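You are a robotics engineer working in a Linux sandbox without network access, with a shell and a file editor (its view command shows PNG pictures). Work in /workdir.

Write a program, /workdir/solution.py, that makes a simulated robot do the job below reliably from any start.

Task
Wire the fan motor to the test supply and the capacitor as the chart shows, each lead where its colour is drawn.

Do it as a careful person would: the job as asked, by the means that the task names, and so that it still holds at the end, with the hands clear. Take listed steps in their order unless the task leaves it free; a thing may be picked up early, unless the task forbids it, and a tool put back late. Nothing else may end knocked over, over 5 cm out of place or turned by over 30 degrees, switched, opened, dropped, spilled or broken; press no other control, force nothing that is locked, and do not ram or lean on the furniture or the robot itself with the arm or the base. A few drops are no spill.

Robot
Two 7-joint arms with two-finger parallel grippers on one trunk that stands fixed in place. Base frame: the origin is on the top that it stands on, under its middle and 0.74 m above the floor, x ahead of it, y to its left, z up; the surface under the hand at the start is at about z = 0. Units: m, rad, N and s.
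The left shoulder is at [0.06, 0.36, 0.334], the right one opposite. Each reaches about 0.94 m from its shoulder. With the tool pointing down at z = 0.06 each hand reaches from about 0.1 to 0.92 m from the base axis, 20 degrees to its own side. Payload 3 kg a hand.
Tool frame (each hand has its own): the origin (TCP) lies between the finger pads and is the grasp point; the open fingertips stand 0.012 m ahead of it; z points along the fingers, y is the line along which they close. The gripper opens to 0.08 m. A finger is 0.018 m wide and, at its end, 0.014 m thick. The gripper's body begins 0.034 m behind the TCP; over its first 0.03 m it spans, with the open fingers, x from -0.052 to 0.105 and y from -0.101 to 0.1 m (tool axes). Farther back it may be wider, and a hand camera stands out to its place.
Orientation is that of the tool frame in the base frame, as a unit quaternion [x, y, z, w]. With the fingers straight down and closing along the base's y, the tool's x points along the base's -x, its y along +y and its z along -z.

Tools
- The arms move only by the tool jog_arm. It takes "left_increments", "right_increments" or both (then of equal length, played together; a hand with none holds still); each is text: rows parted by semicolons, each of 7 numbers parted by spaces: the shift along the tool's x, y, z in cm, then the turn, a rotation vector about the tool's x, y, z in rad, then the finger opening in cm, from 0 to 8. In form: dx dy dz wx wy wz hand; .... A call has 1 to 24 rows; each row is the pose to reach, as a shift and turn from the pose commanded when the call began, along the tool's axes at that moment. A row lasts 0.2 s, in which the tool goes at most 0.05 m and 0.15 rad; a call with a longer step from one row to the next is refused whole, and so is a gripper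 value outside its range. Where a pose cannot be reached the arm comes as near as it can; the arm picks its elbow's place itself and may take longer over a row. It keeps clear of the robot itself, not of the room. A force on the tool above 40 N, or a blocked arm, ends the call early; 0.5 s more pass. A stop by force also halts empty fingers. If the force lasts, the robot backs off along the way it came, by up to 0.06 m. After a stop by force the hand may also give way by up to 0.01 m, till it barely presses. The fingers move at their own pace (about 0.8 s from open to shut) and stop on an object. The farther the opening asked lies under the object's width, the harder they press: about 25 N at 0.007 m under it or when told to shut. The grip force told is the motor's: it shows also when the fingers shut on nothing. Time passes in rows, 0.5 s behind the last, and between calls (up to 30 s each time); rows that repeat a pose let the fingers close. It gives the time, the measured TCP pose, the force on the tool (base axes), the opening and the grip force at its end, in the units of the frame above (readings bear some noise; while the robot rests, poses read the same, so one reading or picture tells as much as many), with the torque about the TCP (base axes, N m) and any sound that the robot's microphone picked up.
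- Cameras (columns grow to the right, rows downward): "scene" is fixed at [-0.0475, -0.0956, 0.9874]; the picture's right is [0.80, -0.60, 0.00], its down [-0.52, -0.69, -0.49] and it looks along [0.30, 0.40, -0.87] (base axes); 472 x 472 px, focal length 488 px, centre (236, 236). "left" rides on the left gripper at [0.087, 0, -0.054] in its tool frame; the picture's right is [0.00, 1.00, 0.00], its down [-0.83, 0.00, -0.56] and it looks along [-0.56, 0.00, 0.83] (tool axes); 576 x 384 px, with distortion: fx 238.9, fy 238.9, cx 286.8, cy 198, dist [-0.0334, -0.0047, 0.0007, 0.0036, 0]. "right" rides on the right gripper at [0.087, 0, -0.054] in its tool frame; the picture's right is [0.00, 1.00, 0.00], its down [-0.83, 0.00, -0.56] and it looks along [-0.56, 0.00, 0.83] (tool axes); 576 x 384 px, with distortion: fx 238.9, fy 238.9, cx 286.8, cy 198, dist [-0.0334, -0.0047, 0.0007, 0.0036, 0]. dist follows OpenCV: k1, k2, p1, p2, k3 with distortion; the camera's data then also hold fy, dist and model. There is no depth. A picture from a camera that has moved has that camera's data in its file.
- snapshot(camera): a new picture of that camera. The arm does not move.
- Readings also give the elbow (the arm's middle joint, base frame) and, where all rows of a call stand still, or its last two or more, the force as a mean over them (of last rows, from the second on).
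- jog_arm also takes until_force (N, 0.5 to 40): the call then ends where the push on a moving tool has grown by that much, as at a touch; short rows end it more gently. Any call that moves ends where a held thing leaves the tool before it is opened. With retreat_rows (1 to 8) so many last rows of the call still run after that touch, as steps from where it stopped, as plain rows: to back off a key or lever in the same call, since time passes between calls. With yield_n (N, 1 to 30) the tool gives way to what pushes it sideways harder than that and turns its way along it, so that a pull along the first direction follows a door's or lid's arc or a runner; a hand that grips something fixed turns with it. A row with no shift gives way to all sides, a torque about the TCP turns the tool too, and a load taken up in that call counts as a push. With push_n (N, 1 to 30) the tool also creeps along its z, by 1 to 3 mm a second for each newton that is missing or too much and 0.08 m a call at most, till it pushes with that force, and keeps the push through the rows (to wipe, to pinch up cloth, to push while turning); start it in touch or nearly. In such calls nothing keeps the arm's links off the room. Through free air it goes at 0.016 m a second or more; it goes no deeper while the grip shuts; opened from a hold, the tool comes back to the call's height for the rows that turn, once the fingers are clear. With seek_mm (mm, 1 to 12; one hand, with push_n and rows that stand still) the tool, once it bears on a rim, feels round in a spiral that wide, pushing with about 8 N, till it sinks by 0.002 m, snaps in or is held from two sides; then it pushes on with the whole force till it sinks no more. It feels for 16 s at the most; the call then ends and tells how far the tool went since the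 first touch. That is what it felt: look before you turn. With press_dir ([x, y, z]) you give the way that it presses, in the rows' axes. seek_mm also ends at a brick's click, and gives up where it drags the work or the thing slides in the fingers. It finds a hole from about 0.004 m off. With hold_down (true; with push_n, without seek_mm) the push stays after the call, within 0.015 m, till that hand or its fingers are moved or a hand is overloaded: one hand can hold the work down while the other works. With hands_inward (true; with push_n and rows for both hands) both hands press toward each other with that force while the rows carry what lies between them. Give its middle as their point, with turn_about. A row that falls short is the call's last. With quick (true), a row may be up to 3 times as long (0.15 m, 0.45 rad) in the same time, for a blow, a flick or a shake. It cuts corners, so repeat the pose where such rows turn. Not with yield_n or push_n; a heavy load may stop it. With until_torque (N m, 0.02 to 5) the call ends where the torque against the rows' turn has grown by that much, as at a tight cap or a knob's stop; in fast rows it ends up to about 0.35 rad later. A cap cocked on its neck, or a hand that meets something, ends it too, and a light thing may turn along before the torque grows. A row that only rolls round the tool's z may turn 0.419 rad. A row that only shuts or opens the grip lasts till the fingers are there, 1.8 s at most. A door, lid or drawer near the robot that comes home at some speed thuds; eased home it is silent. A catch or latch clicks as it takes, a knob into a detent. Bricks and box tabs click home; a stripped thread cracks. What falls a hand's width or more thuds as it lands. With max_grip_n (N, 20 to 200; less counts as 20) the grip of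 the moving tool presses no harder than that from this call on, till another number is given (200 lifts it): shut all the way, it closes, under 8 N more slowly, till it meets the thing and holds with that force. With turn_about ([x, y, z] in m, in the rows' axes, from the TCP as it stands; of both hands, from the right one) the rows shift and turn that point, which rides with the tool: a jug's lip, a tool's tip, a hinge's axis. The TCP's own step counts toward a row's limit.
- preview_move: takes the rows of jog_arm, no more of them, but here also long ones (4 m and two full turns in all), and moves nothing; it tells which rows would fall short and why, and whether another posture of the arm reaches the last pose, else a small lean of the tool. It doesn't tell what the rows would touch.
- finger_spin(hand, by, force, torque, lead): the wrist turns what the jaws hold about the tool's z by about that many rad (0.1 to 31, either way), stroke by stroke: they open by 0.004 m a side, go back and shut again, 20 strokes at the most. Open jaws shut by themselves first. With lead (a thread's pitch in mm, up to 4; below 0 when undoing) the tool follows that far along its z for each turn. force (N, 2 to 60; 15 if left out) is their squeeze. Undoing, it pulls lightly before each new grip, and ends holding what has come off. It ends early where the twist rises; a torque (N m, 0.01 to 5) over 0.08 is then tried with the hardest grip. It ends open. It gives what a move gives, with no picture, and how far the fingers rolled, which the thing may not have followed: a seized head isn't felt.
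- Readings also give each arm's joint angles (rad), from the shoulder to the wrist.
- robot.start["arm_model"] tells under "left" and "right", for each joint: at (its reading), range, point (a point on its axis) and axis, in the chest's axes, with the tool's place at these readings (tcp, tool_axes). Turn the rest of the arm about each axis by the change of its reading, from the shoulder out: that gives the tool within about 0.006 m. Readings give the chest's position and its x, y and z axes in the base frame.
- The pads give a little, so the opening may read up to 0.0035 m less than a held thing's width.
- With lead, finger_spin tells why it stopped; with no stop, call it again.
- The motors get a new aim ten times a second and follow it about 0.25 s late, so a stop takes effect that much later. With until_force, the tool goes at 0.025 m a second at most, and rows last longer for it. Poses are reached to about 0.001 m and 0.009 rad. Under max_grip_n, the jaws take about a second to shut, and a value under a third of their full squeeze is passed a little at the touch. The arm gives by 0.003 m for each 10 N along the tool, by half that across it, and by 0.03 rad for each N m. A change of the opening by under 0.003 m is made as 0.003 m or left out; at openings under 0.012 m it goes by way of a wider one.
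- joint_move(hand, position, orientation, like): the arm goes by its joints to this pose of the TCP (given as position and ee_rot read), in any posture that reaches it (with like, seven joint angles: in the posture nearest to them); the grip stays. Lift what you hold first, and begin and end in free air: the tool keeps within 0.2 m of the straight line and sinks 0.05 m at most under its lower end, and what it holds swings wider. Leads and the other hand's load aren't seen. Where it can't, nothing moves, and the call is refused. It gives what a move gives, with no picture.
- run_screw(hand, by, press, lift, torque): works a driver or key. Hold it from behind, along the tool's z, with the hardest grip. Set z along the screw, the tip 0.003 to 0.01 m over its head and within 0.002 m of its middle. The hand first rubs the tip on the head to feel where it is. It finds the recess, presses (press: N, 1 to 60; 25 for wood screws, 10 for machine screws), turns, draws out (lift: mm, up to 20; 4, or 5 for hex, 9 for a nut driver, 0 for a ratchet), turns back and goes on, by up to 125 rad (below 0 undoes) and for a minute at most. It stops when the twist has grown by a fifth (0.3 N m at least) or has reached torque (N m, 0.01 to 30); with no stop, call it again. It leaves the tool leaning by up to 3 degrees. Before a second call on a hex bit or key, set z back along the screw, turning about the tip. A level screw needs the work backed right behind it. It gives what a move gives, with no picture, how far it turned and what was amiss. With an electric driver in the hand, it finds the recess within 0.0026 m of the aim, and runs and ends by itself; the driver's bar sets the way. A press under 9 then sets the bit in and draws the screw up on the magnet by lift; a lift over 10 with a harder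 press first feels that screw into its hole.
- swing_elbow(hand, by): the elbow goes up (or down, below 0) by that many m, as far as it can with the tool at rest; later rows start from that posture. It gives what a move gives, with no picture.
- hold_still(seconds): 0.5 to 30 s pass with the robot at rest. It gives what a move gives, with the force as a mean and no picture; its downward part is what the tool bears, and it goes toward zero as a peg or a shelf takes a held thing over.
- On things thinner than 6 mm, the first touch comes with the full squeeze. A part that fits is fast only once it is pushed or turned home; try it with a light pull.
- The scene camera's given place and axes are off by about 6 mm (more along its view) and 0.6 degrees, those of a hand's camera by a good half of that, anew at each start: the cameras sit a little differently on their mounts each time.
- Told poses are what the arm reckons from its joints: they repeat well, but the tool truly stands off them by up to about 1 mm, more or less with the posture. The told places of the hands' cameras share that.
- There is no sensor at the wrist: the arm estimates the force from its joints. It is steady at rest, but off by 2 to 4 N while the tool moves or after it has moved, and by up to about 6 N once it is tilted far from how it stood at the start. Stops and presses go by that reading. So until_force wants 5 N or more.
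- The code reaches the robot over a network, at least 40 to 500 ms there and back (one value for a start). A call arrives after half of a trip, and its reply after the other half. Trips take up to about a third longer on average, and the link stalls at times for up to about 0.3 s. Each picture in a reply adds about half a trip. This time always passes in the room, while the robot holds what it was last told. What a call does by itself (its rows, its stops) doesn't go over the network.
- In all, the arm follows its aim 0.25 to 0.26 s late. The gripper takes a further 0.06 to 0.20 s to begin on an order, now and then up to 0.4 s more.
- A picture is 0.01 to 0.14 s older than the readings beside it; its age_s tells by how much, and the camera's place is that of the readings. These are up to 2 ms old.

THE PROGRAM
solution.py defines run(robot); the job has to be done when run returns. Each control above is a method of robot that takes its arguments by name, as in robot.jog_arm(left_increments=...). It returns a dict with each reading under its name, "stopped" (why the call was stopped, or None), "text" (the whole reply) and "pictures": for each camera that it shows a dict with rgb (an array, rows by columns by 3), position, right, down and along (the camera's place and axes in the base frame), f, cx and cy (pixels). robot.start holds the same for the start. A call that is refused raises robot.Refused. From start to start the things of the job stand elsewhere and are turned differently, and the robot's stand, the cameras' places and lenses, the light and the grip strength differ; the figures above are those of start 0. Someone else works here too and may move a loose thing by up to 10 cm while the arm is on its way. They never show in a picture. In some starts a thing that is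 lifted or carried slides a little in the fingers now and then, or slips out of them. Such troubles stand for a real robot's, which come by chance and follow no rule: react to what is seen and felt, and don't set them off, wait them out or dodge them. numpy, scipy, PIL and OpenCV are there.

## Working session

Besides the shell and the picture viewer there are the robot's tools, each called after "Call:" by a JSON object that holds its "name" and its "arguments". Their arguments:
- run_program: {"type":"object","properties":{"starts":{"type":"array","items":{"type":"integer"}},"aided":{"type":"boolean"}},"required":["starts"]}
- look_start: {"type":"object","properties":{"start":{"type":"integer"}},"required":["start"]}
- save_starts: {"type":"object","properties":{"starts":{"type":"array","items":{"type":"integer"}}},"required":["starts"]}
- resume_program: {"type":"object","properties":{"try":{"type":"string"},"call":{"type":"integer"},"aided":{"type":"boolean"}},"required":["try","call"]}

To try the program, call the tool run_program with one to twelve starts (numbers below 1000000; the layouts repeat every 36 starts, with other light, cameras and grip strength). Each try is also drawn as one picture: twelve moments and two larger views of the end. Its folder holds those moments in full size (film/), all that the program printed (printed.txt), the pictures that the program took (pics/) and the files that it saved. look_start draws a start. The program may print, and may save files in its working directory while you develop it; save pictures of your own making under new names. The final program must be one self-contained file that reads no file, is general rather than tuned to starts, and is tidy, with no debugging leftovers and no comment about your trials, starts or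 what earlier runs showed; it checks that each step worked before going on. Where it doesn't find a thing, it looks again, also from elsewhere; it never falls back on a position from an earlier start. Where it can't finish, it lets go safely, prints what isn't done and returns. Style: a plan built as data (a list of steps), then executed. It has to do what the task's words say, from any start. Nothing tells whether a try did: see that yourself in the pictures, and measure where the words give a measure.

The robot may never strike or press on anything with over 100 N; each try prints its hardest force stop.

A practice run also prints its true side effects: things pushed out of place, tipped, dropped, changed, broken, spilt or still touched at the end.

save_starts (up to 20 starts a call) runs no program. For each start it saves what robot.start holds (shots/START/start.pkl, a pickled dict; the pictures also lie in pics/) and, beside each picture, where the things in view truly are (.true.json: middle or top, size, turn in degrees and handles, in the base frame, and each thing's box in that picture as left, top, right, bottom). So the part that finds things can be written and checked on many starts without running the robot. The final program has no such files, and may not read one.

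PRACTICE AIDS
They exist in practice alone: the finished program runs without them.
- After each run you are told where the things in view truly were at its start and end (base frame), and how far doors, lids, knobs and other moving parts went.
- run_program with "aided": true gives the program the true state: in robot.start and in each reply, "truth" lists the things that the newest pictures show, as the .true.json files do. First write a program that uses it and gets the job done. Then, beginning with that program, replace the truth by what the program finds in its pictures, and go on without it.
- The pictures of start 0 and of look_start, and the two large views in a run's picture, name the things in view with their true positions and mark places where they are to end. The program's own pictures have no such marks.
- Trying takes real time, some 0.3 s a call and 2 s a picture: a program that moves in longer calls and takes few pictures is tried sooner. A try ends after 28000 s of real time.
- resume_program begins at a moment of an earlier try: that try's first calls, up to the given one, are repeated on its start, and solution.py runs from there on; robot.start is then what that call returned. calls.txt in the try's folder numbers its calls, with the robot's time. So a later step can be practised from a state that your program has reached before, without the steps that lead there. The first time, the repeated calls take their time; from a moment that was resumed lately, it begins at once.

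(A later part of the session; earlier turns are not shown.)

```bash
cd /workdir; cat src/plan.py
```

```text
# ---------------------------------------------------------------- planning

# A way to hold a lead: with the camera over the cable (flip 0) or over the pin (flip 1), the fingers leaning toward the
# pin by pitch, so far back from the plug's front, their tips reaching so far below its axis. A hold on the cable has a
# site: its spot (x, y, yaw) in the plug's frame.
Hold = namedtuple("Hold", "flip pitch back dip site", defaults=[None])
# A way to take or set a plug: the tool's poses on the way in, the fingers' opening, postures for the first pose, their
# costs, and the frames that the plug is to pass before.
Way = namedtuple("Way", "hand hold plug poses opening postures costs via", defaults=[()])
# A way to take a plug, a way to set it, and the postures from above the plug to before its goal.
Route = namedtuple("Route", "take put path cost")

PLUG_HOLDS = [Hold(flip, np.radians(pitch), back, 0.004)
              for flip, pitches in ((0, (10, 18, 25, 31)), (1, (0, 6, 12, 20, 35)))
              for pitch in pitches for back in (0.012, 0.016, 0.02)]
MOVE_HOLDS = [Hold(flip, np.radians(pitch), back, 0.004)
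              for flip, pitches in ((0, (-40, -20, 0, 20)), (1, (-15, 0, 20, 40))) for pitch in pitches for back in (0.012, 0.022)]
CABLE_HOLDS = [Hold(flip, np.radians(pitch), 0.0, 0.0058) for flip in (0, 1) for pitch in (0, 15, -15)]
SKEWS = (0.0, -0.55, 0.55)
WIDE, OPEN, AJAR = 0.034, 0.026, 0.02
HOVER, LOW, HANGING = 0.06, 0.035, 0.38
# What a plug passes on its way to a socket: x and y from that socket's panel, height, and yaw in degrees.
# A lead's first plug is lifted till the lead hangs free; it comes down to the motor so that the lead is laid out behind it.
FROM_RIGHT = ((-0.04, -0.52, HANGING, 60), (-0.025, -0.29, 0.15, 0), (-0.025, -0.19, 0.08, 0))
FROM_LEFT = ((-0.04, 0.37, HANGING, -60), (-0.025, 0.16, 0.11, 0))
# The second plug first feeds the slack in between the capacitor and the motor, where it is off the left arm's foot.
FEEDING = ((-0.12, -0.055, 0.035, 260), (-0.09, 0, 0.06, 270), (-0.05, 0.03, 0.07, 315))
TO_SUPPLY = ((-0.03, 0.09, 0.08, 0),)
# Beside which panel a lead is put aside: where it is lifted to, and where its plug is laid.
ASIDE = {CAPACITOR: ((0.09, -0.25, HANGING, 60), (0.22, -0.11, HALF, 60)), SUPPLY: ((0.09, 0.22, HANGING, -60), (0.23, 0.14, HALF, -60))}
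LANES = grid(np.arange(-0.08, 0.6, 0.02), np.arange(-0.14, 1.0, 0.02), [0.0])
STAGES = grid(np.arange(0.02, 0.45, 0.025), np.arange(-0.04, 0.92, 0.025), np.arange(-4, 5) * PI / 6)
STAGE_OUTLINE = np.array([(PIN, 0), (-BODY / 2, 0), (-BODY - BOOT, 0), (-0.08, 0)])


def grasp(frame, hold):
    """The tool's pose that holds a plug."""
    origin, axes = frame
    if hold.site:
        origin, axes = origin + axes @ [*hold.site[:2], 0], axes @ turn(2, hold.site[2])
    rise = 0.012 * np.cos(hold.pitch) + 0.009 * abs(np.sin(hold.pitch)) - hold.dip
    return (origin + axes @ [-hold.back - rise * np.tan(hold.pitch), 0, rise],
            axes @ turn(1, -hold.pitch) @ DOWN @ turn(2, PI * hold.flip))


def held_frame(pose, hold):
    """The frame of a plug that the tool holds."""
    position, axes = grasp((np.zeros(3), np.eye(3)), hold)
    return pose[0] - pose[1] @ axes.T @ position, pose[1] @ axes.T


def tightness(own, room):
    """A cost for small gaps between the tool and the robot or the room."""
    return 2 * np.exp(-own.clip(0) / 0.008) + 2 * np.exp(-room.clip(0) / 0.004) + BARRED * ((own < 0) | (room < 0.0005))


class Planner:
    """Finds routes for the plugs. It shuns the tool's poses at which something has gone wrong."""

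    def __init__(self, body, bench):
        self.body, self.bench = body, bench
        self.failures = []
        self.lanes = None

    def doubt(self, pose):
        return sum(4 * np.exp(-(norm(pose[0] - position) / 0.025) ** 2 - (angle_between(pose[1], axes) / 0.3) ** 2)
                   for position, axes in self.failures)

    def way(self, hand, hold, plug, poses, opening, cost):
        body = self.body
        with body.alone(hand):
            q = body.postures(hand, poses[0])
            if not len(q):
                return []
            paths, lost = body.track(hand, q, [between(a, b, share) for a, b in zip(poses, poses[1:]) for share in (0, 0.5, 1)])
            costs = body.strain(hand, paths.reshape(-1, 7)).reshape(len(q), -1).max(1) + BARRED * lost
        costs += cost + (hand == "right") + self.doubt(poses[-1])
        return [Way(hand, hold, plug, poses, opening, q[costs < BARRED], costs[costs < BARRED])] if costs.min() < BARRED else []

    def station(self, panel, x, y, z, yaw, roll=0.0):
        return np.r_[self.bench.panels[panel] + (x, y), z], turn(2, np.radians(yaw)) @ turn(0, roll * (yaw == 0))

    def approach(self, socket, roll):
        """The frames that a plug is to pass on its way to a socket."""
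        panel, partner = PANEL_OF[socket], self.bench.partner(socket)
        stations = {SUPPLY: TO_SUPPLY, CAPACITOR: FEEDING, MOTOR: FROM_LEFT if PANEL_OF[partner] == SUPPLY else FROM_RIGHT}[panel]
        if panel == MOTOR and partner in self.bench.seated:
            stations = stations[-1:]
        return [self.station(panel, *station, roll) for station in stations]

    def ways_to_socket(self, socket):
        """The best ways to push a plug into a socket, a few for each kind of hold."""
        self.bench.set_clutter()
        options = [(hold, roll, gap) for hold in PLUG_HOLDS for roll in np.radians(np.arange(-40, 41, 10)) for gap in (0.003, 0.008)]
        paths = []
        for hold, roll, gap in options:
            home = grasp((self.bench.mouth(socket), turn(0, roll)), hold)
            before = shifted(home, -(PIN + gap) * EX)
            paths.append([shifted(before, 0.035 * EZ), before, home])
        costs = tightness(*self.body.tool_clearance(sum(paths, []), AJAR)).reshape(-1, 3).max(1)
        costs += [0.5 * abs(roll) + 0.3 * (gap < 0.005) + 30 * abs(hold.back - 0.016) for hold, roll, gap in options]
        ways, tried = [], set()
        for i in np.argsort(costs)[:(costs < BARRED).sum()]:
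            hold, roll, _ = options[i]
            for hand in HANDS:
                if (hand, hold[:2], roll) not in tried and sum((way.hand, way.hold[:2]) == (hand, hold[:2]) for way in ways) < 2:
                    tried.add((hand, hold[:2], roll))
                    ways += [way._replace(via=self.approach(socket, roll)) for way in self.way(hand, hold, None, paths[i], AJAR, costs[i])]
        return ways

    def snag(self, plug, pose, opening):
        """A cost for cables that lie where the fingers come down."""
        across = pose[1][:2, 1]
        cost = 0
        for lead in self.bench.loose:
            along, aside = np.abs((lead.cable[:, :2] - pose[0][:2]) @ [[-across[1], across[0]], across]).T
            cost += 3 * ((along < 0.015) & (aside < opening / 2 + 0.016) & (aside >= 0.008 * (lead.colour == plug.colour))).any()
        return cost

    def ways_to_plug(self, plug, grips, skews=(0.0,)):
        """The ways to take a plug off the bench, or to lay it there, with the given pairs of hand and hold.
        Fingers that come down askew turn the plug as they shut."""
        ways = []
        for hand, hold in grips:
            options = []
            for skew in skews:
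                pose = grasp(lying(plug.spot), hold._replace(back=0, site=(-hold.back, 0, skew)) if skew else hold)
                opening = WIDE if skew else OPEN
                for above, cost in ((shifted(pose, HOVER * EZ), 0), (withdrawn(pose, HOVER), 0.3)):
                    own, room = self.body.tool_clearance([above, between(above, pose, 0.5), pose], opening)
                    cost += tightness(own, room - 0.002).max() + 3 * abs(skew) + self.snag(plug, pose, opening)
                    options.append((cost + self.doubt(pose), cost, [above, pose], opening))
            _, cost, poses, opening = min(options, key=lambda option: option[0])
            if cost < BARRED:
                ways += self.way(hand, hold, plug, poses, opening, cost)
        return ways

    def ways_to_move(self, plug):
        """The ways to take a plug that is only to be laid elsewhere: by its body, or by the cable near it."""
        self.bench.set_clutter(plug)
        ways = self.ways_to_plug(plug, [(hand, hold) for hand in HANDS for hold in MOVE_HOLDS], SKEWS)
        self.bench.set_clutter()
        sites = 0
        for count, spot in list(enumerate(plug.cable))[1:-1:2]:
            site = (*(spot - plug.spot)[:2] @ turn(2, plug.spot[2])[:2, :2], spot[2] - plug.spot[2])
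            found = self.ways_to_plug(plug, [(hand, hold._replace(site=site)) for hand in HANDS for hold in CABLE_HOLDS])
            ways += [way._replace(costs=way.costs + 2.5 + 0.4 * count + 2 * abs(way.hold.pitch)) for way in found]
            sites += bool(found)
            if sites == 3:
                break
        return sorted(ways, key=lambda way: way.costs.min())

    def leeway(self, plug, hold):
        """The gaps that a carried plug must keep: to the room, and the slack in its lead."""
        origin, axes = held_frame((np.zeros(3), np.eye(3)), hold)
        ends = np.array([origin + axes[:, 0] * x for x in (PIN, 0, -BODY - BOOT)])
        anchor = self.bench.anchor(plug.colour)

        def spare(positions, frames):
            points = positions[:, None] + ends @ np.swapaxes(frames, 1, 2)
            slack = TETHER + 0.05 - norm(points[:, 2] - (points[:, 2] if anchor is None else anchor))
            return np.c_[self.body.room(points), slack]
        return spare

    def lane(self, begin, end):
        """Points on the bench between two places that lead round the panels' front, so that a cable stays free."""
        if self.lanes is None:
            supply, motor, capacitor = np.c_[self.bench.panels, np.zeros(3)]
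            blocks = [Box((0, -0.055, -1), (1, 0.055, 1), panel) for panel in (supply, capacitor)]
            blocks += [Box((0, -0.085, -1), (1, 0.1, 1), motor), Box((-1, -0.06, -1), (0.09, 0.06, 1)),
                       Box((-1, -0.09, -1), (0.09, 0.09, 1), self.body.arms["left"].shoulder)]
            toll = 1 + 8 * np.exp(-np.min([block.distance(LANES) for block in blocks], 0) / 0.02)
            lengths = gaps(LANES, LANES)
            self.lanes = lengths * (lengths < 0.046) * (toll + toll[:, None])
        first, last = gaps(np.array([begin, end]), LANES).argmin(1)
        previous, nodes = dijkstra(self.lanes, indices=last, return_predecessors=True)[1], [first]
        while nodes[-1] != last:
            nodes.append(previous[nodes[-1]])
        points = np.vstack([begin, LANES[nodes[1:-1]], end]) * [1, 1, 0]
        points[1:-1] = (points[:-2] + 2 * points[1:-1] + points[2:]) / 4
        return points

    def carrying(self, begin, via, end, hold):
        """The tool's poses as it carries a plug from one pose to another: along a lane, and on through the given frames."""
        first, second, *rest = [held_frame(begin, hold), *via, held_frame(end, hold)]
        points = self.lane(first[0], second[0])
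        lengths = np.r_[0, np.cumsum(norm(np.diff(points, axis=0)) + 1e-6)]
        frames = [first]
        for point, share in zip(points[1:-1], lengths[1:] / lengths[-1]):
            origin, axes = between(first, second, share)
            frames.append((point + max(origin[2], LOW) * EZ, axes))
        frames += [second] + rest
        effort = np.cumsum([0] + [norm(b[0] - a[0]) / 0.03 + angle_between(a[1], b[1]) / 0.2 for a, b in zip(frames, frames[1:])])
        marks = np.interp(np.linspace(0, effort[-1], int(effort[-1]) + 3), effort, np.linspace(0, len(frames) - 1.000001, len(frames)))
        return [grasp(between(*frames[int(mark):int(mark) + 2], mark % 1), hold) for mark in marks]

    def join(self, take, put):
        """The route by a way to take a plug and a way to set it."""
        body, hand = self.body, take.hand
        self.bench.set_clutter(take.plug)
        carried = self.carrying(between(*take.poses, 0.55), put.via, between(*put.poses[:2], 0.55 if put.plug else 0.2), take.hold)
        poses = take.poses + carried + put.poses[1:] + put.poses[:1]
        free = np.pad(np.ones(len(carried) - 2, bool), (3, len(put.poses) + 1))
        with body.alone(hand):
            path, cost = body.ease(hand, poses, free, self.leeway(take.plug, take.hold))
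        path = np.vstack([path[0], path[2:2 + len(carried)]])
        print("DBG   route", take.plug.colour, take.plug.spot.round(3), hand, take.hold.flip, round(np.degrees(take.hold.pitch)), take.hold.back, take.hold.site and np.round(take.hold.site, 2), "cost", round(take.costs.min(), 1), round(put.costs.min(), 1), round(cost, 1), len(path))
        return Route(take, put, path, cost + take.costs.min() + put.costs.min() + 0.1 * body.effort(hand, path[0]))

    def route(self, takes, puts, count=8):
        """The best route by some ways to take a plug and some to set it, or None."""
        pairs = [(take, put) for take in takes for put in puts if take[:2] == put[:2]]
        costs = np.array([(take.costs[:, None] + put.costs + 0.7 * norm(take.postures[:, None] - put.postures)).min()
                          for take, put in pairs])
        best = None
        for _ in range(min(count, len(pairs))):
            take, put = pairs[costs.argmin()]
            if best and costs.min() > best.cost - 1:
                break
            costs[costs.argmin()] = np.inf
            costs += [0.7 * (way.plug is take.plug and (way.hand, way.hold.flip) == (take.hand, take.hold.flip)) for way, _ in pairs]
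            route = self.join(take, put)
            if route.cost < (best.cost if best else BARRED):
                best = route
        return best

    def route_to_socket(self, plug, puts):
        self.bench.set_clutter(plug)
        return self.route(self.ways_to_plug(plug, {put[:2] for put in puts}, SKEWS), puts)

    def stages(self, plug, puts):
        """Open spots to which a plug can be moved and from which it can be taken to its socket, the nearest first."""
        body, bench = self.body, self.bench
        bench.set_clutter(plug)
        facing = np.arctan2(*puts[0].via[0][1][1::-1, 0])
        spots = STAGES + [0, 0, facing]
        outline = place(spots, STAGE_OUTLINE)
        strewn = np.vstack([np.zeros((1, 3))] + [np.vstack([lead.cable, middle_of(lead.spot)]) for lead in bench.loose
                                                 if lead.colour != plug.colour])
        free = np.min([body.room(outline, -1.0).min(1), gaps(outline[..., :2], strewn[:, :2])[:, :3].min((1, 2)),
                       norm(outline - body.arms["left"].shoulder * [1, 1, 0]).min(1) - 0.12, outline[..., 0].min(1) + 0.03], 0)
        shift, spin = norm(spots[:, :2] - plug.spot[:2]), np.abs(STAGES[:, 2] - wrap(plug.spot[2] - facing))
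        costs = 12 * shift + 0.8 * spin + 0.3 * np.abs(STAGES[:, 2]) + 5 * np.exp(-free.clip(0) / 0.025)
        costs += 0.5 * len(self.failures) * body.random.random(len(spots)) + BARRED * ((shift < 0.03) | (spin > 3))
        anchor = bench.anchor(plug.colour)
        if anchor is not None:
            costs += BARRED * (np.abs(norm(outline[:, 2] - anchor) - 0.2) > TETHER - 0.2)
        tried, holds = [], {put.hold for put in puts}
        for spot in spots[np.argsort(costs)[:min((costs < BARRED).sum(), 1500)]]:
            if any(norm(spot[:2] - old[:2]) < 0.06 and abs(wrap(spot[2] - old[2])) < 0.6 for old in tried):
                continue
            bench.set_clutter(plug)
            own, room = body.tool_clearance([grasp(lying(spot), hold) for hold in holds], 2 * OPEN)
            if np.minimum(own - 0.02, room - 0.01).max() > 0:
                tried.append(spot)
                yield plug._replace(spot=spot, cable=plug.cable[:0])

    def route_to_stage(self, plug, puts):
        """A route that lays a plug where it can be taken for one of the ways to its socket."""
        takes = self.ways_to_move(plug)[:8]
        for stage in islice(self.stages(plug, puts), 12 if takes else 0):
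            lays = self.ways_to_plug(stage, {take[:2] for take in takes})
            if lays and self.route(self.ways_to_plug(stage, {put[:2] for put in puts}), puts, 2):
                route = self.route(takes, lays, 3)
                if route:
                    return route
        return None

    def route_aside(self, plug, panel):
        """A route that takes a whole lead out of the way."""
        takes = self.ways_to_move(plug)[:12]
        lifted, (x, y, _, yaw) = ASIDE[panel]
        spot = np.r_[self.bench.panels[panel] + (x, y), np.radians(yaw)]
        lays = self.ways_to_plug(plug._replace(spot=spot, cable=plug.cable[:0]), {take[:2] for take in takes})
        return self.route(takes, [lay._replace(via=[self.station(panel, *lifted)]) for lay in lays])
```

View /workdir/start0/pics/000_scene.png

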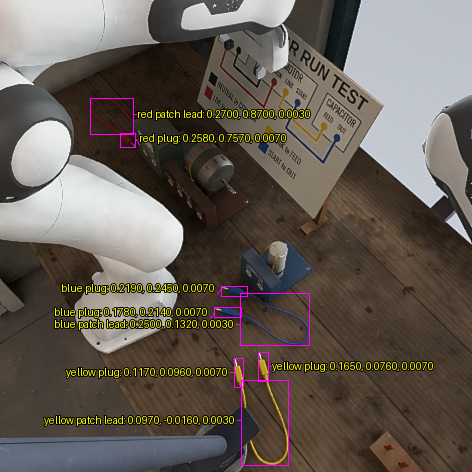

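```bash
cd /workdir; ls runs | tail -12; ls runs/037_start8 | head -50; cat my/lg.sh; cat my/dev.py; cat my/t30.py my/t32.py my/t33.py my/t34.py
```

```text
027_start5
028_start5
029_start5
030_start5
031_start5
032_start5
033_start5
034_start5
035_start5
036_start5
037_start5
037_start8
cal.json
calls.txt
film
film.png
log.txt
pics
printed.txt
snap06.pkl
snap07.pkl
snap08.pkl
snap09.pkl
snap10.pkl
snap11.pkl
snap12.pkl
snap13.pkl
snap14.pkl
snap15.pkl
snap16.pkl
snap17.pkl
snap18.pkl
snap19.pkl
snap20.pkl
snap21.pkl
snap22.pkl
snap23.pkl
snap24.pkl
snap25.pkl
snap26.pkl
snap27.pkl
snap28.pkl
snap29.pkl
snap30.pkl
snap31.pkl
snap32.pkl
snap33.pkl
snap34.pkl
snap35.pkl
snap36.pkl
snap37.pkl
snap38.pkl
snap39.pkl
snap40.pkl
snap41.pkl
snap42.pkl
snap43.pkl
snap44.pkl
snap45.pkl
snap46.pkl
snap47.pkl
snap48.pkl
#!/bin/bash
# compact log
for d in /workdir/runs/$1*; do echo "== $d"; grep -v "DBG   route\|DBG sweep.*None$\|DBG refused\|swing off\|^panels" $d/log.txt | grep -v "${3:-DBG note\|inhand\|DBG aim}" | sed 's/DBG //;s/stopped in row//;s/(left hand): the force on the tool//;s/the commanded.*//;s/  */ /g' | cut -c1-${2:-130}; done
import glob,json,sys,time,pickle,os
for f in ('src/core','src/motion','src/vision','src/leads','src/panels','src/bench','src/plan','src/task'): exec(open(f'/workdir/{f}.py').read())
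np.set_printoptions(precision=4,suppress=True,linewidth=170)
def load(f):
    d=json.load(open(f[:-4]+'.json')); d['rgb']=cv2.imread(f)[:,:,::-1]; return d
def pics(run,cam='left'): return [f for f in sorted(glob.glob(f'/workdir/runs/{run}/pics/*_{cam}.png')) if '/000_' not in f]
def truth_plugs(n):
    out={}
    for f in glob.glob(f'/workdir/shots/{n%36}/pics/*.true.json')+glob.glob(f'/workdir/runs/007_start{n}/pics/*.true.json'):
        for t in json.load(open(f))['things']:
            if t['name'].endswith(' plug') and 'yaw' in t:
                d=heading(np.radians(t['yaw']+90)); out[tuple(np.round(t['centre'][:2],2))]=(t['name'].split()[0],np.array(t['centre'])*[1,1,0]+[0,0,.0065]+.012*d,np.arctan2(d[1],d[0]))
    return list(out.values())
OFFS={**{n:(0,0) for n in range(36)},4:(-.05,-.05),32:(-.05,0),10:(-.05,.05),27:(-.05,.05),29:(-.05,.05),2:(0,-.05),11:(0,-.05),25:(0,-.05)}
def draw(v,items,name=None,k=1):
    im=(255*(v.rgb/255)**.8).astype(np.uint8)[:,:,::-1].copy()
    if k!=1: im=cv2.resize(im,None,fx=k,fy=k,interpolation=cv2.INTER_CUBIC)
    for spot,txt in items:
        P=(v.project(place(spot,np.array([(.018,0),(0,0),(0,.0065),(-.028,.0065),(-.028,-.0065),(0,-.0065),(0,0)])))+.5)*k-.5
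        cv2.polylines(im,[np.round(P*8).astype(np.int32)],False,(0,255,0),1,cv2.LINE_AA,3); cv2.putText(im,txt,tuple(int(a) for a in P[0]+6),0,.35,(255,255,255),1)
    if name: cv2.putText(im,name,(3,12),0,.45,(0,255,255),1)
    return im
def sheet(ims,cols,f='/workdir/my/z.png'):
    ims=list(ims)
    while len(ims)%cols: ims.append(ims[0]*0)
    cv2.imwrite(f,np.vstack([np.hstack(ims[i:i+cols]) for i in range(0,len(ims),cols)]))
def crop(v,spot,txt='',half=.04,S=250,img=None):
    c=v.project(place(spot,np.array([(-.01,0)])))[0]; h=max(int(half*v.focal[0]/abs((place(spot,np.zeros((1,2)))[0]-v.position)@v.axes[:,2])),12); k=S/(2*h); x0,y0=int(c[0])-h,int(c[1])-h
    src=(255*(v.rgb/255)**.8).astype(np.uint8)[:,:,::-1] if img is None else cv2.cvtColor((np.clip(img,0,1)*255).astype(np.uint8),cv2.COLOR_GRAY2BGR)
    im=cv2.resize(cv2.copyMakeBorder(src,400,400,400,400,0)[y0+400:y0+400+2*h,x0+400:x0+400+2*h],(S,S),interpolation=cv2.INTER_CUBIC)
    P=(v.project(place(spot,np.array([(.018,0),(0,.0065),(-.028,.0065),(-.028,-.0065),(0,-.0065)])))+.5-[x0,y0])*k-.5
    for p in P: cv2.circle(im,tuple(int(round(a)) for a in p),1,(0,255,0),-1)
    cv2.putText(im,txt,(3,12),0,.4,(0,255,255),1); return im
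def overlay(v,B,k=2,g=.7):
    im=cv2.resize((255*(v.rgb/255)**g).astype(np.uint8)[:,:,::-1],None,fx=k,fy=k,interpolation=cv2.INTER_CUBIC)
    def line(P):
        if (((P-v.position)@v.axes[:,2])<.03).any(): return
        cv2.polylines(im,[np.round(((v.project(P)+.5)*k-.5)*8).astype(np.int32)],False,(0,255,0),1,cv2.LINE_AA,3)
    for b in B:
        if b.round_about is not None:
            a=np.linspace(0,2*PI,30); j=b.round_about
            for s in (-1,1):
                L=np.zeros((30,3)); L[:,j]=s*b.half[j]; L[:,j-1]=np.cos(a)*b.half[j-1]; L[:,j-2]=np.sin(a)*b.half[j-1]; line(b.middle+L@b.axes.T)
            continue
        for j in range(3):
            for s in ((1,1),(1,-1),(-1,1),(-1,-1)):
                L=np.zeros((8,3)); L[:,j]=np.linspace(-1,1,8); L[:,j-1],L[:,j-2]=s; line(b.middle+(L*b.half)@b.axes.T)
    return im

def DEBUG(*a): pass
def true_panels(n):
    ox,oy=OFFS[n%36]; return np.array([[.26+ox,.645+oy],[.26+ox,.49+oy],[.26+ox,.225+oy]])
CHART=dict(LIVE='red',MAIN='red',NEUTRAL='black',COMMON='black',LINK='yellow',FEED='yellow',START='blue',OUT='blue')
exec(open('/workdir/my/fake.py').read())
def fake_job(n):
    j=Job(Fake(n%36)); j.bench.panels=true_panels(n); j.body.furniture=furniture(j.bench.panels); j.bench.chart=CHART
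    j.bench.loose=[Plug(c,np.r_[f[:2],y],np.array([np.r_[(f-heading(y)*(.052+.01*k))[:2],y] for k in range(12)]),0) for c,f,y in truth_plugs(n)]
    return j
exec(open('/workdir/my/dev.py').read())
from multiprocessing import Pool
import builtins
def print(*a): pass
def desc(r): 
    h=r.take.hold; roll=np.degrees(Rotation.from_matrix(held_frame(r.put.poses[-1],h)[1]).as_rotvec()[0])
    return f"{r.take.hand[0]}{h.flip}/{np.degrees(h.pitch):.0f}"+(f"/{roll:.0f}" if not r.put.plug else '')+('c' if h.site else 's' if r.take.opening==WIDE else '')+f":{r.cost:.0f}"
def best(j,H,s):
    pl=j.planner; puts=pl.ways_to_socket(s)
    if not puts: return 'NOPUT'
    r=pl.route_to_socket(H,puts)
    if r: return desc(r)
    r=pl.route_to_stage(H,puts); return 'STAGE '+desc(r) if r else 'NONE'
def one(n):
    j=fake_job(n); b=j.bench; pl=j.planner; out=[]; t=time.time(); hd=lambda s:sorted(b.plugs(CHART[s]),key=b.leads_the_way,reverse=True)
    for pair in (('LINK','START'),('COMMON','MAIN')):
        P=hd(pair[1])
        if P and min(p.spot[0] for p in P)<b.panels[1,0]-.02:
            r=pl.route_aside(P[0],PANEL_OF[b.partner(pair[1])]); out.append('aside '+(desc(r) if r else 'NONE'))
            if r: H=r.put.plug; b.loose=[p for p in b.loose if p.colour!=H.colour]+[H,H._replace(spot=H.spot-.25*heading(H.spot[2]))]; b.moved[H.colour]=H.spot,True
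        for s in pair:
            P=hd(s)
            if len(P)==2: out.append(f"{s[:3]} {best(j,P[0],s)}")
            b.loose=[p for p in b.loose if p.colour!=CHART[s]]; b.seated|={s,b.partner(s)}
    return f'{n} '+' | '.join(out)+f' {time.time()-t:.0f}s'
if __name__=='__main__':
    with Pool(2) as p:
        for o in p.imap(one,[int(a) for a in sys.argv[1:]] or range(36)): builtins.print(o,flush=True)
exec(open('/workdir/my/t30.py').read().split("def one")[0])
def one(a):
    n,s,spot=a; j=fake_job(n); b=j.bench; order=['LINK','FEED','START','OUT','COMMON','NEUTRAL','MAIN','LIVE']; b.seated=set(order[:order.index(s)])
    H=Plug(CHART[s],np.r_[spot[:2],np.radians(spot[2])]+np.r_[OFFS[n],0],np.zeros((0,3)),0); b.loose=[H]; t=time.time()
    return f'{spot} {best(j,H,s)} {time.time()-t:.0f}s'
if __name__=='__main__':
    with Pool(2) as p:
        for s,spots in (('FEED',[(.09,.15,255),(.12,.14,260),(.15,.13,270),(.18,.13,280)]),('OUT',[(.09,.12,255),(.12,.11,260),(.15,.1,270),(.18,.1,280)]),('NEUTRAL',[(.1,.85,100),(.17,.86,90),(.22,.85,70)]),('LIVE',[(.1,.82,100),(.17,.83,90),(.22,.82,70)])):
            builtins.print(s,' | '.join(p.map(one,[(int(sys.argv[1]),s,x) for x in spots])),flush=True)
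exec(open('/workdir/my/t30.py').read().split("def one")[0]); P=builtins.print
j=fake_job(8); b=j.bench; B=j.body; pl=j.planner; B.park('right'); b.seated={'LINK','FEED'}; b.loose=[p for p in b.loose if p.colour!='yellow']
H=sorted(b.plugs('blue'),key=b.leads_the_way)[-1]; puts=pl.ways_to_socket('START')
for w in puts: P(w.hand,w.hold.flip,round(np.degrees(w.hold.pitch)),w.hold.back,np.degrees(Rotation.from_matrix(held_frame(w.poses[-1],w.hold)[1]).as_rotvec()[0]).round(),w.costs.round(1),w.postures[0].round(2))
r=pl.route_to_socket(H,puts); A=B.arms['left']
def rep(q):
    own,room=B.clearance('left',q[None],.013); i,k=own[0].argmin(),room[0].argmin(); pts=A.balls(q[None],.013)[0]
    P(q.round(2),A.pose(q)[0].round(3),'own %.3f L%d'%(own[0,i],BALL_LINK[i]),pts[i].round(2),'room %.3f L%d'%(room[0,k],BALL_LINK[k]),pts[k].round(2),'elbow',A.frames(q)[0][0,4].round(2))
for q in r.path[-12:]: rep(q)
q=r.path[-1]+[-0.3,0,.52,-.08,-.22,-.1,.42]; rep(q)
own,room=B.clearance('left',q[None],.013)
P([(BALL_LINK[i],round(own[0,i],3)) for i in np.argsort(own[0])[:6]]); P([(BALL_LINK[i],BALLS[i,1:4],round(room[0,i],3)) for i in np.argsort(room[0])[:6]])
P('---- min-norm drift')
path=r.path[1:]; q=path[0]
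for part in np.array_split(path,-(-len(path)//5)):
    for t in part:
        for sh in(.33,.66,1): q=A.follow(q[None],*between(A.pose(q),A.pose(t),sh))[0][0]
    d=q-part[-1]; P(d.round(2),A.pose(q)[0].round(3))
    if np.abs(d).max()>.25: q=part[-1]
for pk in([0,-.45,-1.2,1.9,0,1.5,0],[0,-.3,-1.0,1.9,0,1.5,0],PARKED['left']): rep(np.array(pk,float))
P(A.range.T)
exec(open('/workdir/my/t30.py').read().split("def one")[0]); P=builtins.print
def table(a):
    n,s,seated,park=a
    j=fake_job(n); b=j.bench; B=j.body; b.seated=set(seated); b.loose=[]; b.set_clutter(); out=[]
    for hand in HANDS:
        B.resting={h:B.arms[h].balls(np.array(park) if h=='left' else PARKED[h],.08)[0] for h in HANDS}; res=[]
        for flip,ps in((0,(-10,0,10,18,25,31)),(1,(-10,0,6,12,20,28,35,45))):
          for p in ps:
            for roll in range(-40,41,10):
              best=None
              for back in(.012,.016,.02,.024):
                h=Hold(flip,np.radians(p),back,.004); home=grasp((b.mouth(s),turn(0,np.radians(roll))),h); bf=shifted(home,-(PIN+.004)*EX)
                own,room=B.tool_clearance([home,bf],AJAR)
                if own.min()<0 or room.min()<.001: continue
                q=B.arms[hand].postures(*bf,90)
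                if not len(q): continue
                q2,ok=B.arms[hand].follow(q,*home); o,r=[np.minimum(x[:,~TOOL].min(1),y[:,~TOOL].min(1)) for x,y in zip(B.clearance(hand,q,.02),B.clearance(hand,q2,.02))]; sl=np.minimum(B.arms[hand].slack(q),B.arms[hand].slack(q2))
                sc=np.minimum(np.minimum(o,r),sl*.1)-~ok; i=sc.argmax(); tot=min(sc[i],own.min()*2,room.min()*6)
                if best is None or tot>best[0]: best=(tot,f"{hand[0]}{flip}/{p}/{roll}/{back*1000:.0f} tool {own.min()*1000:.0f},{room.min()*1000:.0f} arm {o[i]*1000:.0f},{r[i]*1000:.0f},{sl[i]:.2f}")
              if best and best[0]>0: res.append(best)
        out+=[t for _,t in sorted(res,reverse=True)[:3]]
    return f"{n} {s} {seated} {park[:3]}\n   "+'\n   '.join(' | '.join(out[i:i+3]) for i in range(0,len(out),3))
p0=[-0.8,-0.45,0,1.9,0,1.5,0]; p1=[0,-.45,-1.2,1.9,0,1.5,0]
if __name__=='__main__':
  with Pool(2) as p:
    for o in p.imap(table,[(5,'START',[],p0),(5,'START',[],p1),(5,'START',['LINK','FEED'],p1),(5,'LINK',[],p1),(5,'LINK',['START','OUT'],p1),(5,'FEED',[],p0),(5,'FEED',['OUT'],p0),(5,'OUT',[],p0),(5,'OUT',['FEED'],p0),(2,'START',[],p1),(2,'START',['LINK'],p1),(2,'LINK',[],p1),(2,'LINK',['START'],p1)]): P(o,flush=True)
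```

```bash
cd /workdir; cat my/rod.py; cat my/r17.py; cat my/e_head.py; cat my/sn.py
```

```text
# my own offline model of one lead (not used by the solution)
import mujoco, numpy as np
from scipy.spatial.transform import Rotation as R
def rest(N,L):
    D=(L-.1075)/2
    a=np.linspace(0,1,50); leg=np.c_[-D*a,-.008*(3*a*a-2*a**3)]; t=np.linspace(0,np.pi,50)
    P=np.vstack([leg,np.c_[-D-.034*np.sin(t),.026-.034*np.cos(t)],(leg*[1,-1]+[0,.052])[::-1]])
    s=np.r_[0,np.cumsum(np.linalg.norm(np.diff(P,axis=0),axis=1))]; u=np.linspace(0,s[-1],N+1)
    return np.c_[np.interp(u,s,P[:,0]),np.interp(u,s,P[:,1])]
class Rod:
    """plug A at spot; mate on side (+1: to the left of A's pin). plug frame origin = body front."""
    def __init__(s,spot,side,L=.34,EI=1.5e-4,tw=2.,N=16,w=.022,mp=.008,yld=9.,off=(0,0),extra='',end=1,fl=0,hand='<geom type="capsule" size=".008" fromto="0 0 0 0 0 .06"/>'):
        P=rest(N,L)*[1,side]; d=np.diff(P,axis=0); l=np.linalg.norm(d,axis=1); ang=np.unwrap(np.arctan2(d[:,1],d[:,0])); s.N=N; s.yld=yld; k=EI/l.mean()
        plug=f'<geom type="box" size=".014 .0065 .0065" pos="-.014 0 0" mass="{mp}"/><geom type="capsule" size=".002" fromto="0 0 0 .016 0 0" mass=".001"/><geom type="capsule" size=".003" fromto="-.028 0 0 -.036 0 0" mass=".0002"/>'
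        def J(f=1): return ''.join(f'<joint axis="{a}" frictionloss="{fl*k}" stiffness="{kk*f}" damping="{kk*.05}" armature="2e-6"/>' for a,kk in(('0 0 1',k),('0 1 0',k),('1 0 0',k*tw)))
        x='';prev=0;pos=-.041
        for i in range(N):
            x+=f'<body name="c{i}" pos="{pos} 0 0" euler="0 0 {ang[i]-prev}">{J(end if i==0 else 1)}<geom type="capsule" size=".002" fromto="0 0 0 {l[i]} 0 0" mass="{w*l[i]}"/>'; prev=ang[i]; pos=l[i]
        x+=f'<body name="B" pos="{pos} 0 0" euler="0 0 {-prev}">{J(end)}<body name="B2" pos=".041 0 0">{plug}</body></body>'+'</body>'*N
        ox,oy=off
        box=lambda x0,x1,y0,y1,h:f'<geom type="box" pos="{(x0+x1)/2+ox} {(y0+y1)/2+oy} {h/2}" size="{(x1-x0)/2} {(y1-y0)/2} {h/2}" contype="2" conaffinity="0"/>'
        xml=f'''<mujoco><compiler angle="radian"/><option timestep=".002" integrator="implicitfast"/><default><geom friction=".6" conaffinity="1" solref=".005 1"/></default><worldbody>
<geom type="plane" size="2 2 1"/><geom type="cylinder" size=".1 .1" pos=".06 .36 .1"/>{extra}
<body name="mA" mocap="true"/><body name="mB" mocap="true"/><body name="mF" mocap="true" pos="1 1 1">{hand}</body>
<body name="A" pos="{spot[0]} {spot[1]} .0066" euler="0 0 {spot[2]}"><freejoint/>{plug}{x}</body></worldbody>
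<equality><weld body1="mA" body2="A" relpose="0 0 0 1 0 0 0" active="false" solref=".006 1"/><weld body1="mB" body2="B2" relpose="0 0 0 1 0 0 0" active="false" solref=".006 1"/></equality></mujoco>'''
        s.m=mujoco.MjModel.from_xml_string(xml); s.d=mujoco.MjData(s.m); mujoco.mj_forward(s.m,s.d); s.ids=[s.m.body(f'c{i}').id for i in range(N)]+[s.m.body('B').id]
        s.body=[s.m.body('A').id,s.m.body('B2').id]; s.step(.3)
    def step(s,t):
        for _ in range(int(t/.02)):
            mujoco.mj_step(s.m,s.d,10)
            if s.yld<9:
                e=(s.d.qpos[7:]-s.m.qpos_spring[7:]).reshape(-1,3); n=np.linalg.norm(e[:,:2],axis=1,keepdims=True)+1e-9
                s.m.qpos_spring[7:]+=(np.c_[e[:,:2]*np.maximum(n-s.yld,0)/n,0*n]).ravel()
    def pose(s,i): return s.d.xpos[s.body[i]].copy(),s.d.xmat[s.body[i]].reshape(3,3).copy()
    def put(s,i,p,a): s.d.mocap_pos[i]=p; s.d.mocap_quat[i]=R.from_matrix(a).as_quat()[[3,0,1,2]]
    def move(s,i,*poses,v=.12):
        cur=s.pose(i); s.put(i,*cur); s.d.eq_active[i]=1
        for p,a in poses:
            p=np.array(p,float); a=a if np.ndim(a)==2 else R.from_euler('ZYX',a,degrees=True).as_matrix()
            rv=R.from_matrix(cur[1].T@a).as_rotvec(); n=int(max(np.linalg.norm(p-cur[0])/v,np.linalg.norm(rv)/1.2)/.02)+1
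            for t in np.arange(1,n+1)/n: s.put(i,cur[0]+(p-cur[0])*t,cur[1]@R.from_rotvec(rv*t).as_matrix()); s.step(.02)
            cur=(p,a)
    def pts(s): return s.d.xpos[s.ids].copy()
    def minr(s):
        P=s.pts(); P=np.vstack([P,(P[1:]+P[:-1])/2]); return np.hypot(P[:,0]-.06,P[:,1]-.36).min()
def plot(curves,f='/workdir/my/z.png',cols=4,y0=.1,y1=.55):
    import cv2; ims=[]; k=700
    for name,Ps in curves:
        W=int((y1-y0)*k); im=np.full((310,W,3),255,np.uint8)
        T=lambda P:np.c_[(y1-P[:,1])*k,(.33-P[:,0])*k]; S=lambda P:np.c_[(y1-P[:,1])*k,305-P[:,2]*k]
        cv2.circle(im,(int((y1-.36)*k),int(.27*k)),int(.1*k),(200,200,200),1); im[205:]=245
        for j,P in enumerate(Ps):
            for F in (T,S): cv2.polylines(im,[F(np.array(P)).astype(np.int32)],False,[(0,0,0),(0,0,255),(255,0,0),(0,160,0)][j%4],1,cv2.LINE_AA)
        cv2.putText(im,name,(3,12),0,.4,(0,0,0),1); im[:,-1]=im[-1]=0; ims.append(im)
    while len(ims)%cols: ims.append(ims[0]*0+255)
    cv2.imwrite(f,np.vstack([np.hstack(ims[i:i+cols]) for i in range(0,len(ims),cols)]))
exec(open('/workdir/my/r16.py').read().split("if __name__=='__main__':\n    C=")[0])
import copy
def laid(spot,y1,top,h,kk):
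    k=dict(K,**kk); seated=(.245,.47) if y1<.45 else ()
    r=RD.Rod((spot[0],spot[1],np.radians(spot[2])),1,extra=scene(seated),**k); p,A=r.pose(0)
    r.move(0,(p+[0,0,.03],A),(top[:3],turn(2,np.radians(top[3]))),v=.05)
    r.move(0,((.235,.2,h+.1),np.eye(3)),((.235,.3,h),np.eye(3)),((.235,y1,max(h,.05)),np.eye(3)),((.235,y1,.042),np.eye(3)),((.26,y1,.042),np.eye(3)),v=.05); r.step(1)
    return r
def second(r,y0,via):
    r=copy.deepcopy(r); P1=r.pts(); p,A=r.pose(1); yaw=yawof(A)%(2*PI)
    R0=turn(2,yaw).T@A; X=turn(0,np.round(np.arctan2(R0[2,1],R0[1,1])/(PI/2))*PI/2)
    r.move(1,((p[0],p[1],.03),A),*[((x,y,z),turn(2,np.radians(a))@X) for x,y,z,a in via],v=.06); P2=r.pts()
    r.move(1,((.235,y0,.05),X),((.235,y0,.042),X),((.26,y0,.042),X),v=.06); r.step(1.5)
    return int(r.minr()*1000),[P1,P2,P1,r.pts()]
VIAS=[[(.13,.17,.03,255),(.16,.21,.05,270)],[(.13,.17,.03,255),(.17,.23,.05,270),(.21,.26,.06,315)],[(.1,.17,.03,240),(.14,.2,.04,240),(.19,.23,.06,290)],
      [(.1,.15,.03,225),(.13,.17,.04,225),(.17,.2,.05,270),(.22,.25,.06,320)],[(.15,.17,.03,270),(.21,.24,.06,315),(.235,.3,.06,350)],[(.12,.13,.1,260),(.17,.22,.12,260),(.19,.24,.08,290)]]
def run1(a):
    spot,y1,y0,top,h,kk=a; r=laid(spot,y1,top,h,kk)
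    return a,[second(r,y0,v) for v in VIAS]
if __name__=='__main__':
    C=cases(); jobs=[C[i]+((.22,-.05,.38,60),.05,kk) for kk in ({},dict(yld=.25),dict(yld=9),dict(yld=.35,w=.022,mp=.008)) for i in (0,3)]
    with Pool(2) as p: out=p.map(run1,jobs)
    for a,R in out: print(a[1],a[5],[r for r,_ in R])
    plot2([(f'{a[1]} {a[5]} r{r}',P) for a,R in out[:4] for r,P in R])
for f in ('src/core','src/motion','src/vision','src/leads','src/panels','src/bench','src/plan','src/task','my/debug'): exec(compile(open(f'/workdir/{f}.py').read(),f,'exec'))
def setup(robot,n,run):
    import json
    st=pickle.load(open(f'/workdir/shots/{n}/start.pkl','rb'))
    for k in ('arm_model','pictures'):
        if not robot.start.get(k): robot.start[k]=st[k]
    job=Job(robot); b,be=job.body,job.bench
    cal=json.load(open(f'/workdir/runs/{run}/cal.json'))
    be.panels=np.array(cal['panels']); be.mounts={h:np.array(m) for h,m in cal['mounts'].items()}; b.furniture=furniture(be.panels)
    be.chart=dict(LIVE='red',MAIN='red',NEUTRAL='black',COMMON='black',LINK='yellow',FEED='yellow',START='blue',OUT='blue')
    b.opening={h:b.width(h) for h in HANDS}
    return job,b,be
def leads(robot,hand,tag=''):
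    for t in robot.snapshot(camera=hand)['truth']:
        if 'lead' in t['name'] and t['name'][0] in 'yb' and 'black' not in t['name'] and t['top_z']>.02: print(tag,t['name'][:3],t['centre'],'minx',min(t['corners']),'top',t['top_z'])
import sys,pickle,numpy as np,cv2,glob
# usage: sn.py run cols scale gamma n n n  -> my/z.png from snapNN.pkl
r=glob.glob('/workdir/runs/'+sys.argv[1]+'*')[0]; cols=int(sys.argv[2]); sc=float(sys.argv[3]); g=float(sys.argv[4])
ims=[]
for n in sys.argv[5:]:
    s=pickle.load(open(f'{r}/snap{int(n):02d}.pkl','rb'))
    im=(255*(np.asarray(s['pic']['rgb'])/255.)**g).astype(np.uint8)[...,::-1]
    im=cv2.resize(im,None,fx=sc,fy=sc,interpolation=cv2.INTER_CUBIC).copy()
    cv2.putText(im,f"{n} t{s['state']['time_s']:.0f}",(5,18),0,.6,(0,255,255),2); ims.append(im)
while len(ims)%cols: ims.append(0*ims[0])
cv2.imwrite('/workdir/my/z.png',np.vstack([np.hstack(ims[i:i+cols]) for i in range(0,len(ims),cols)]))
```

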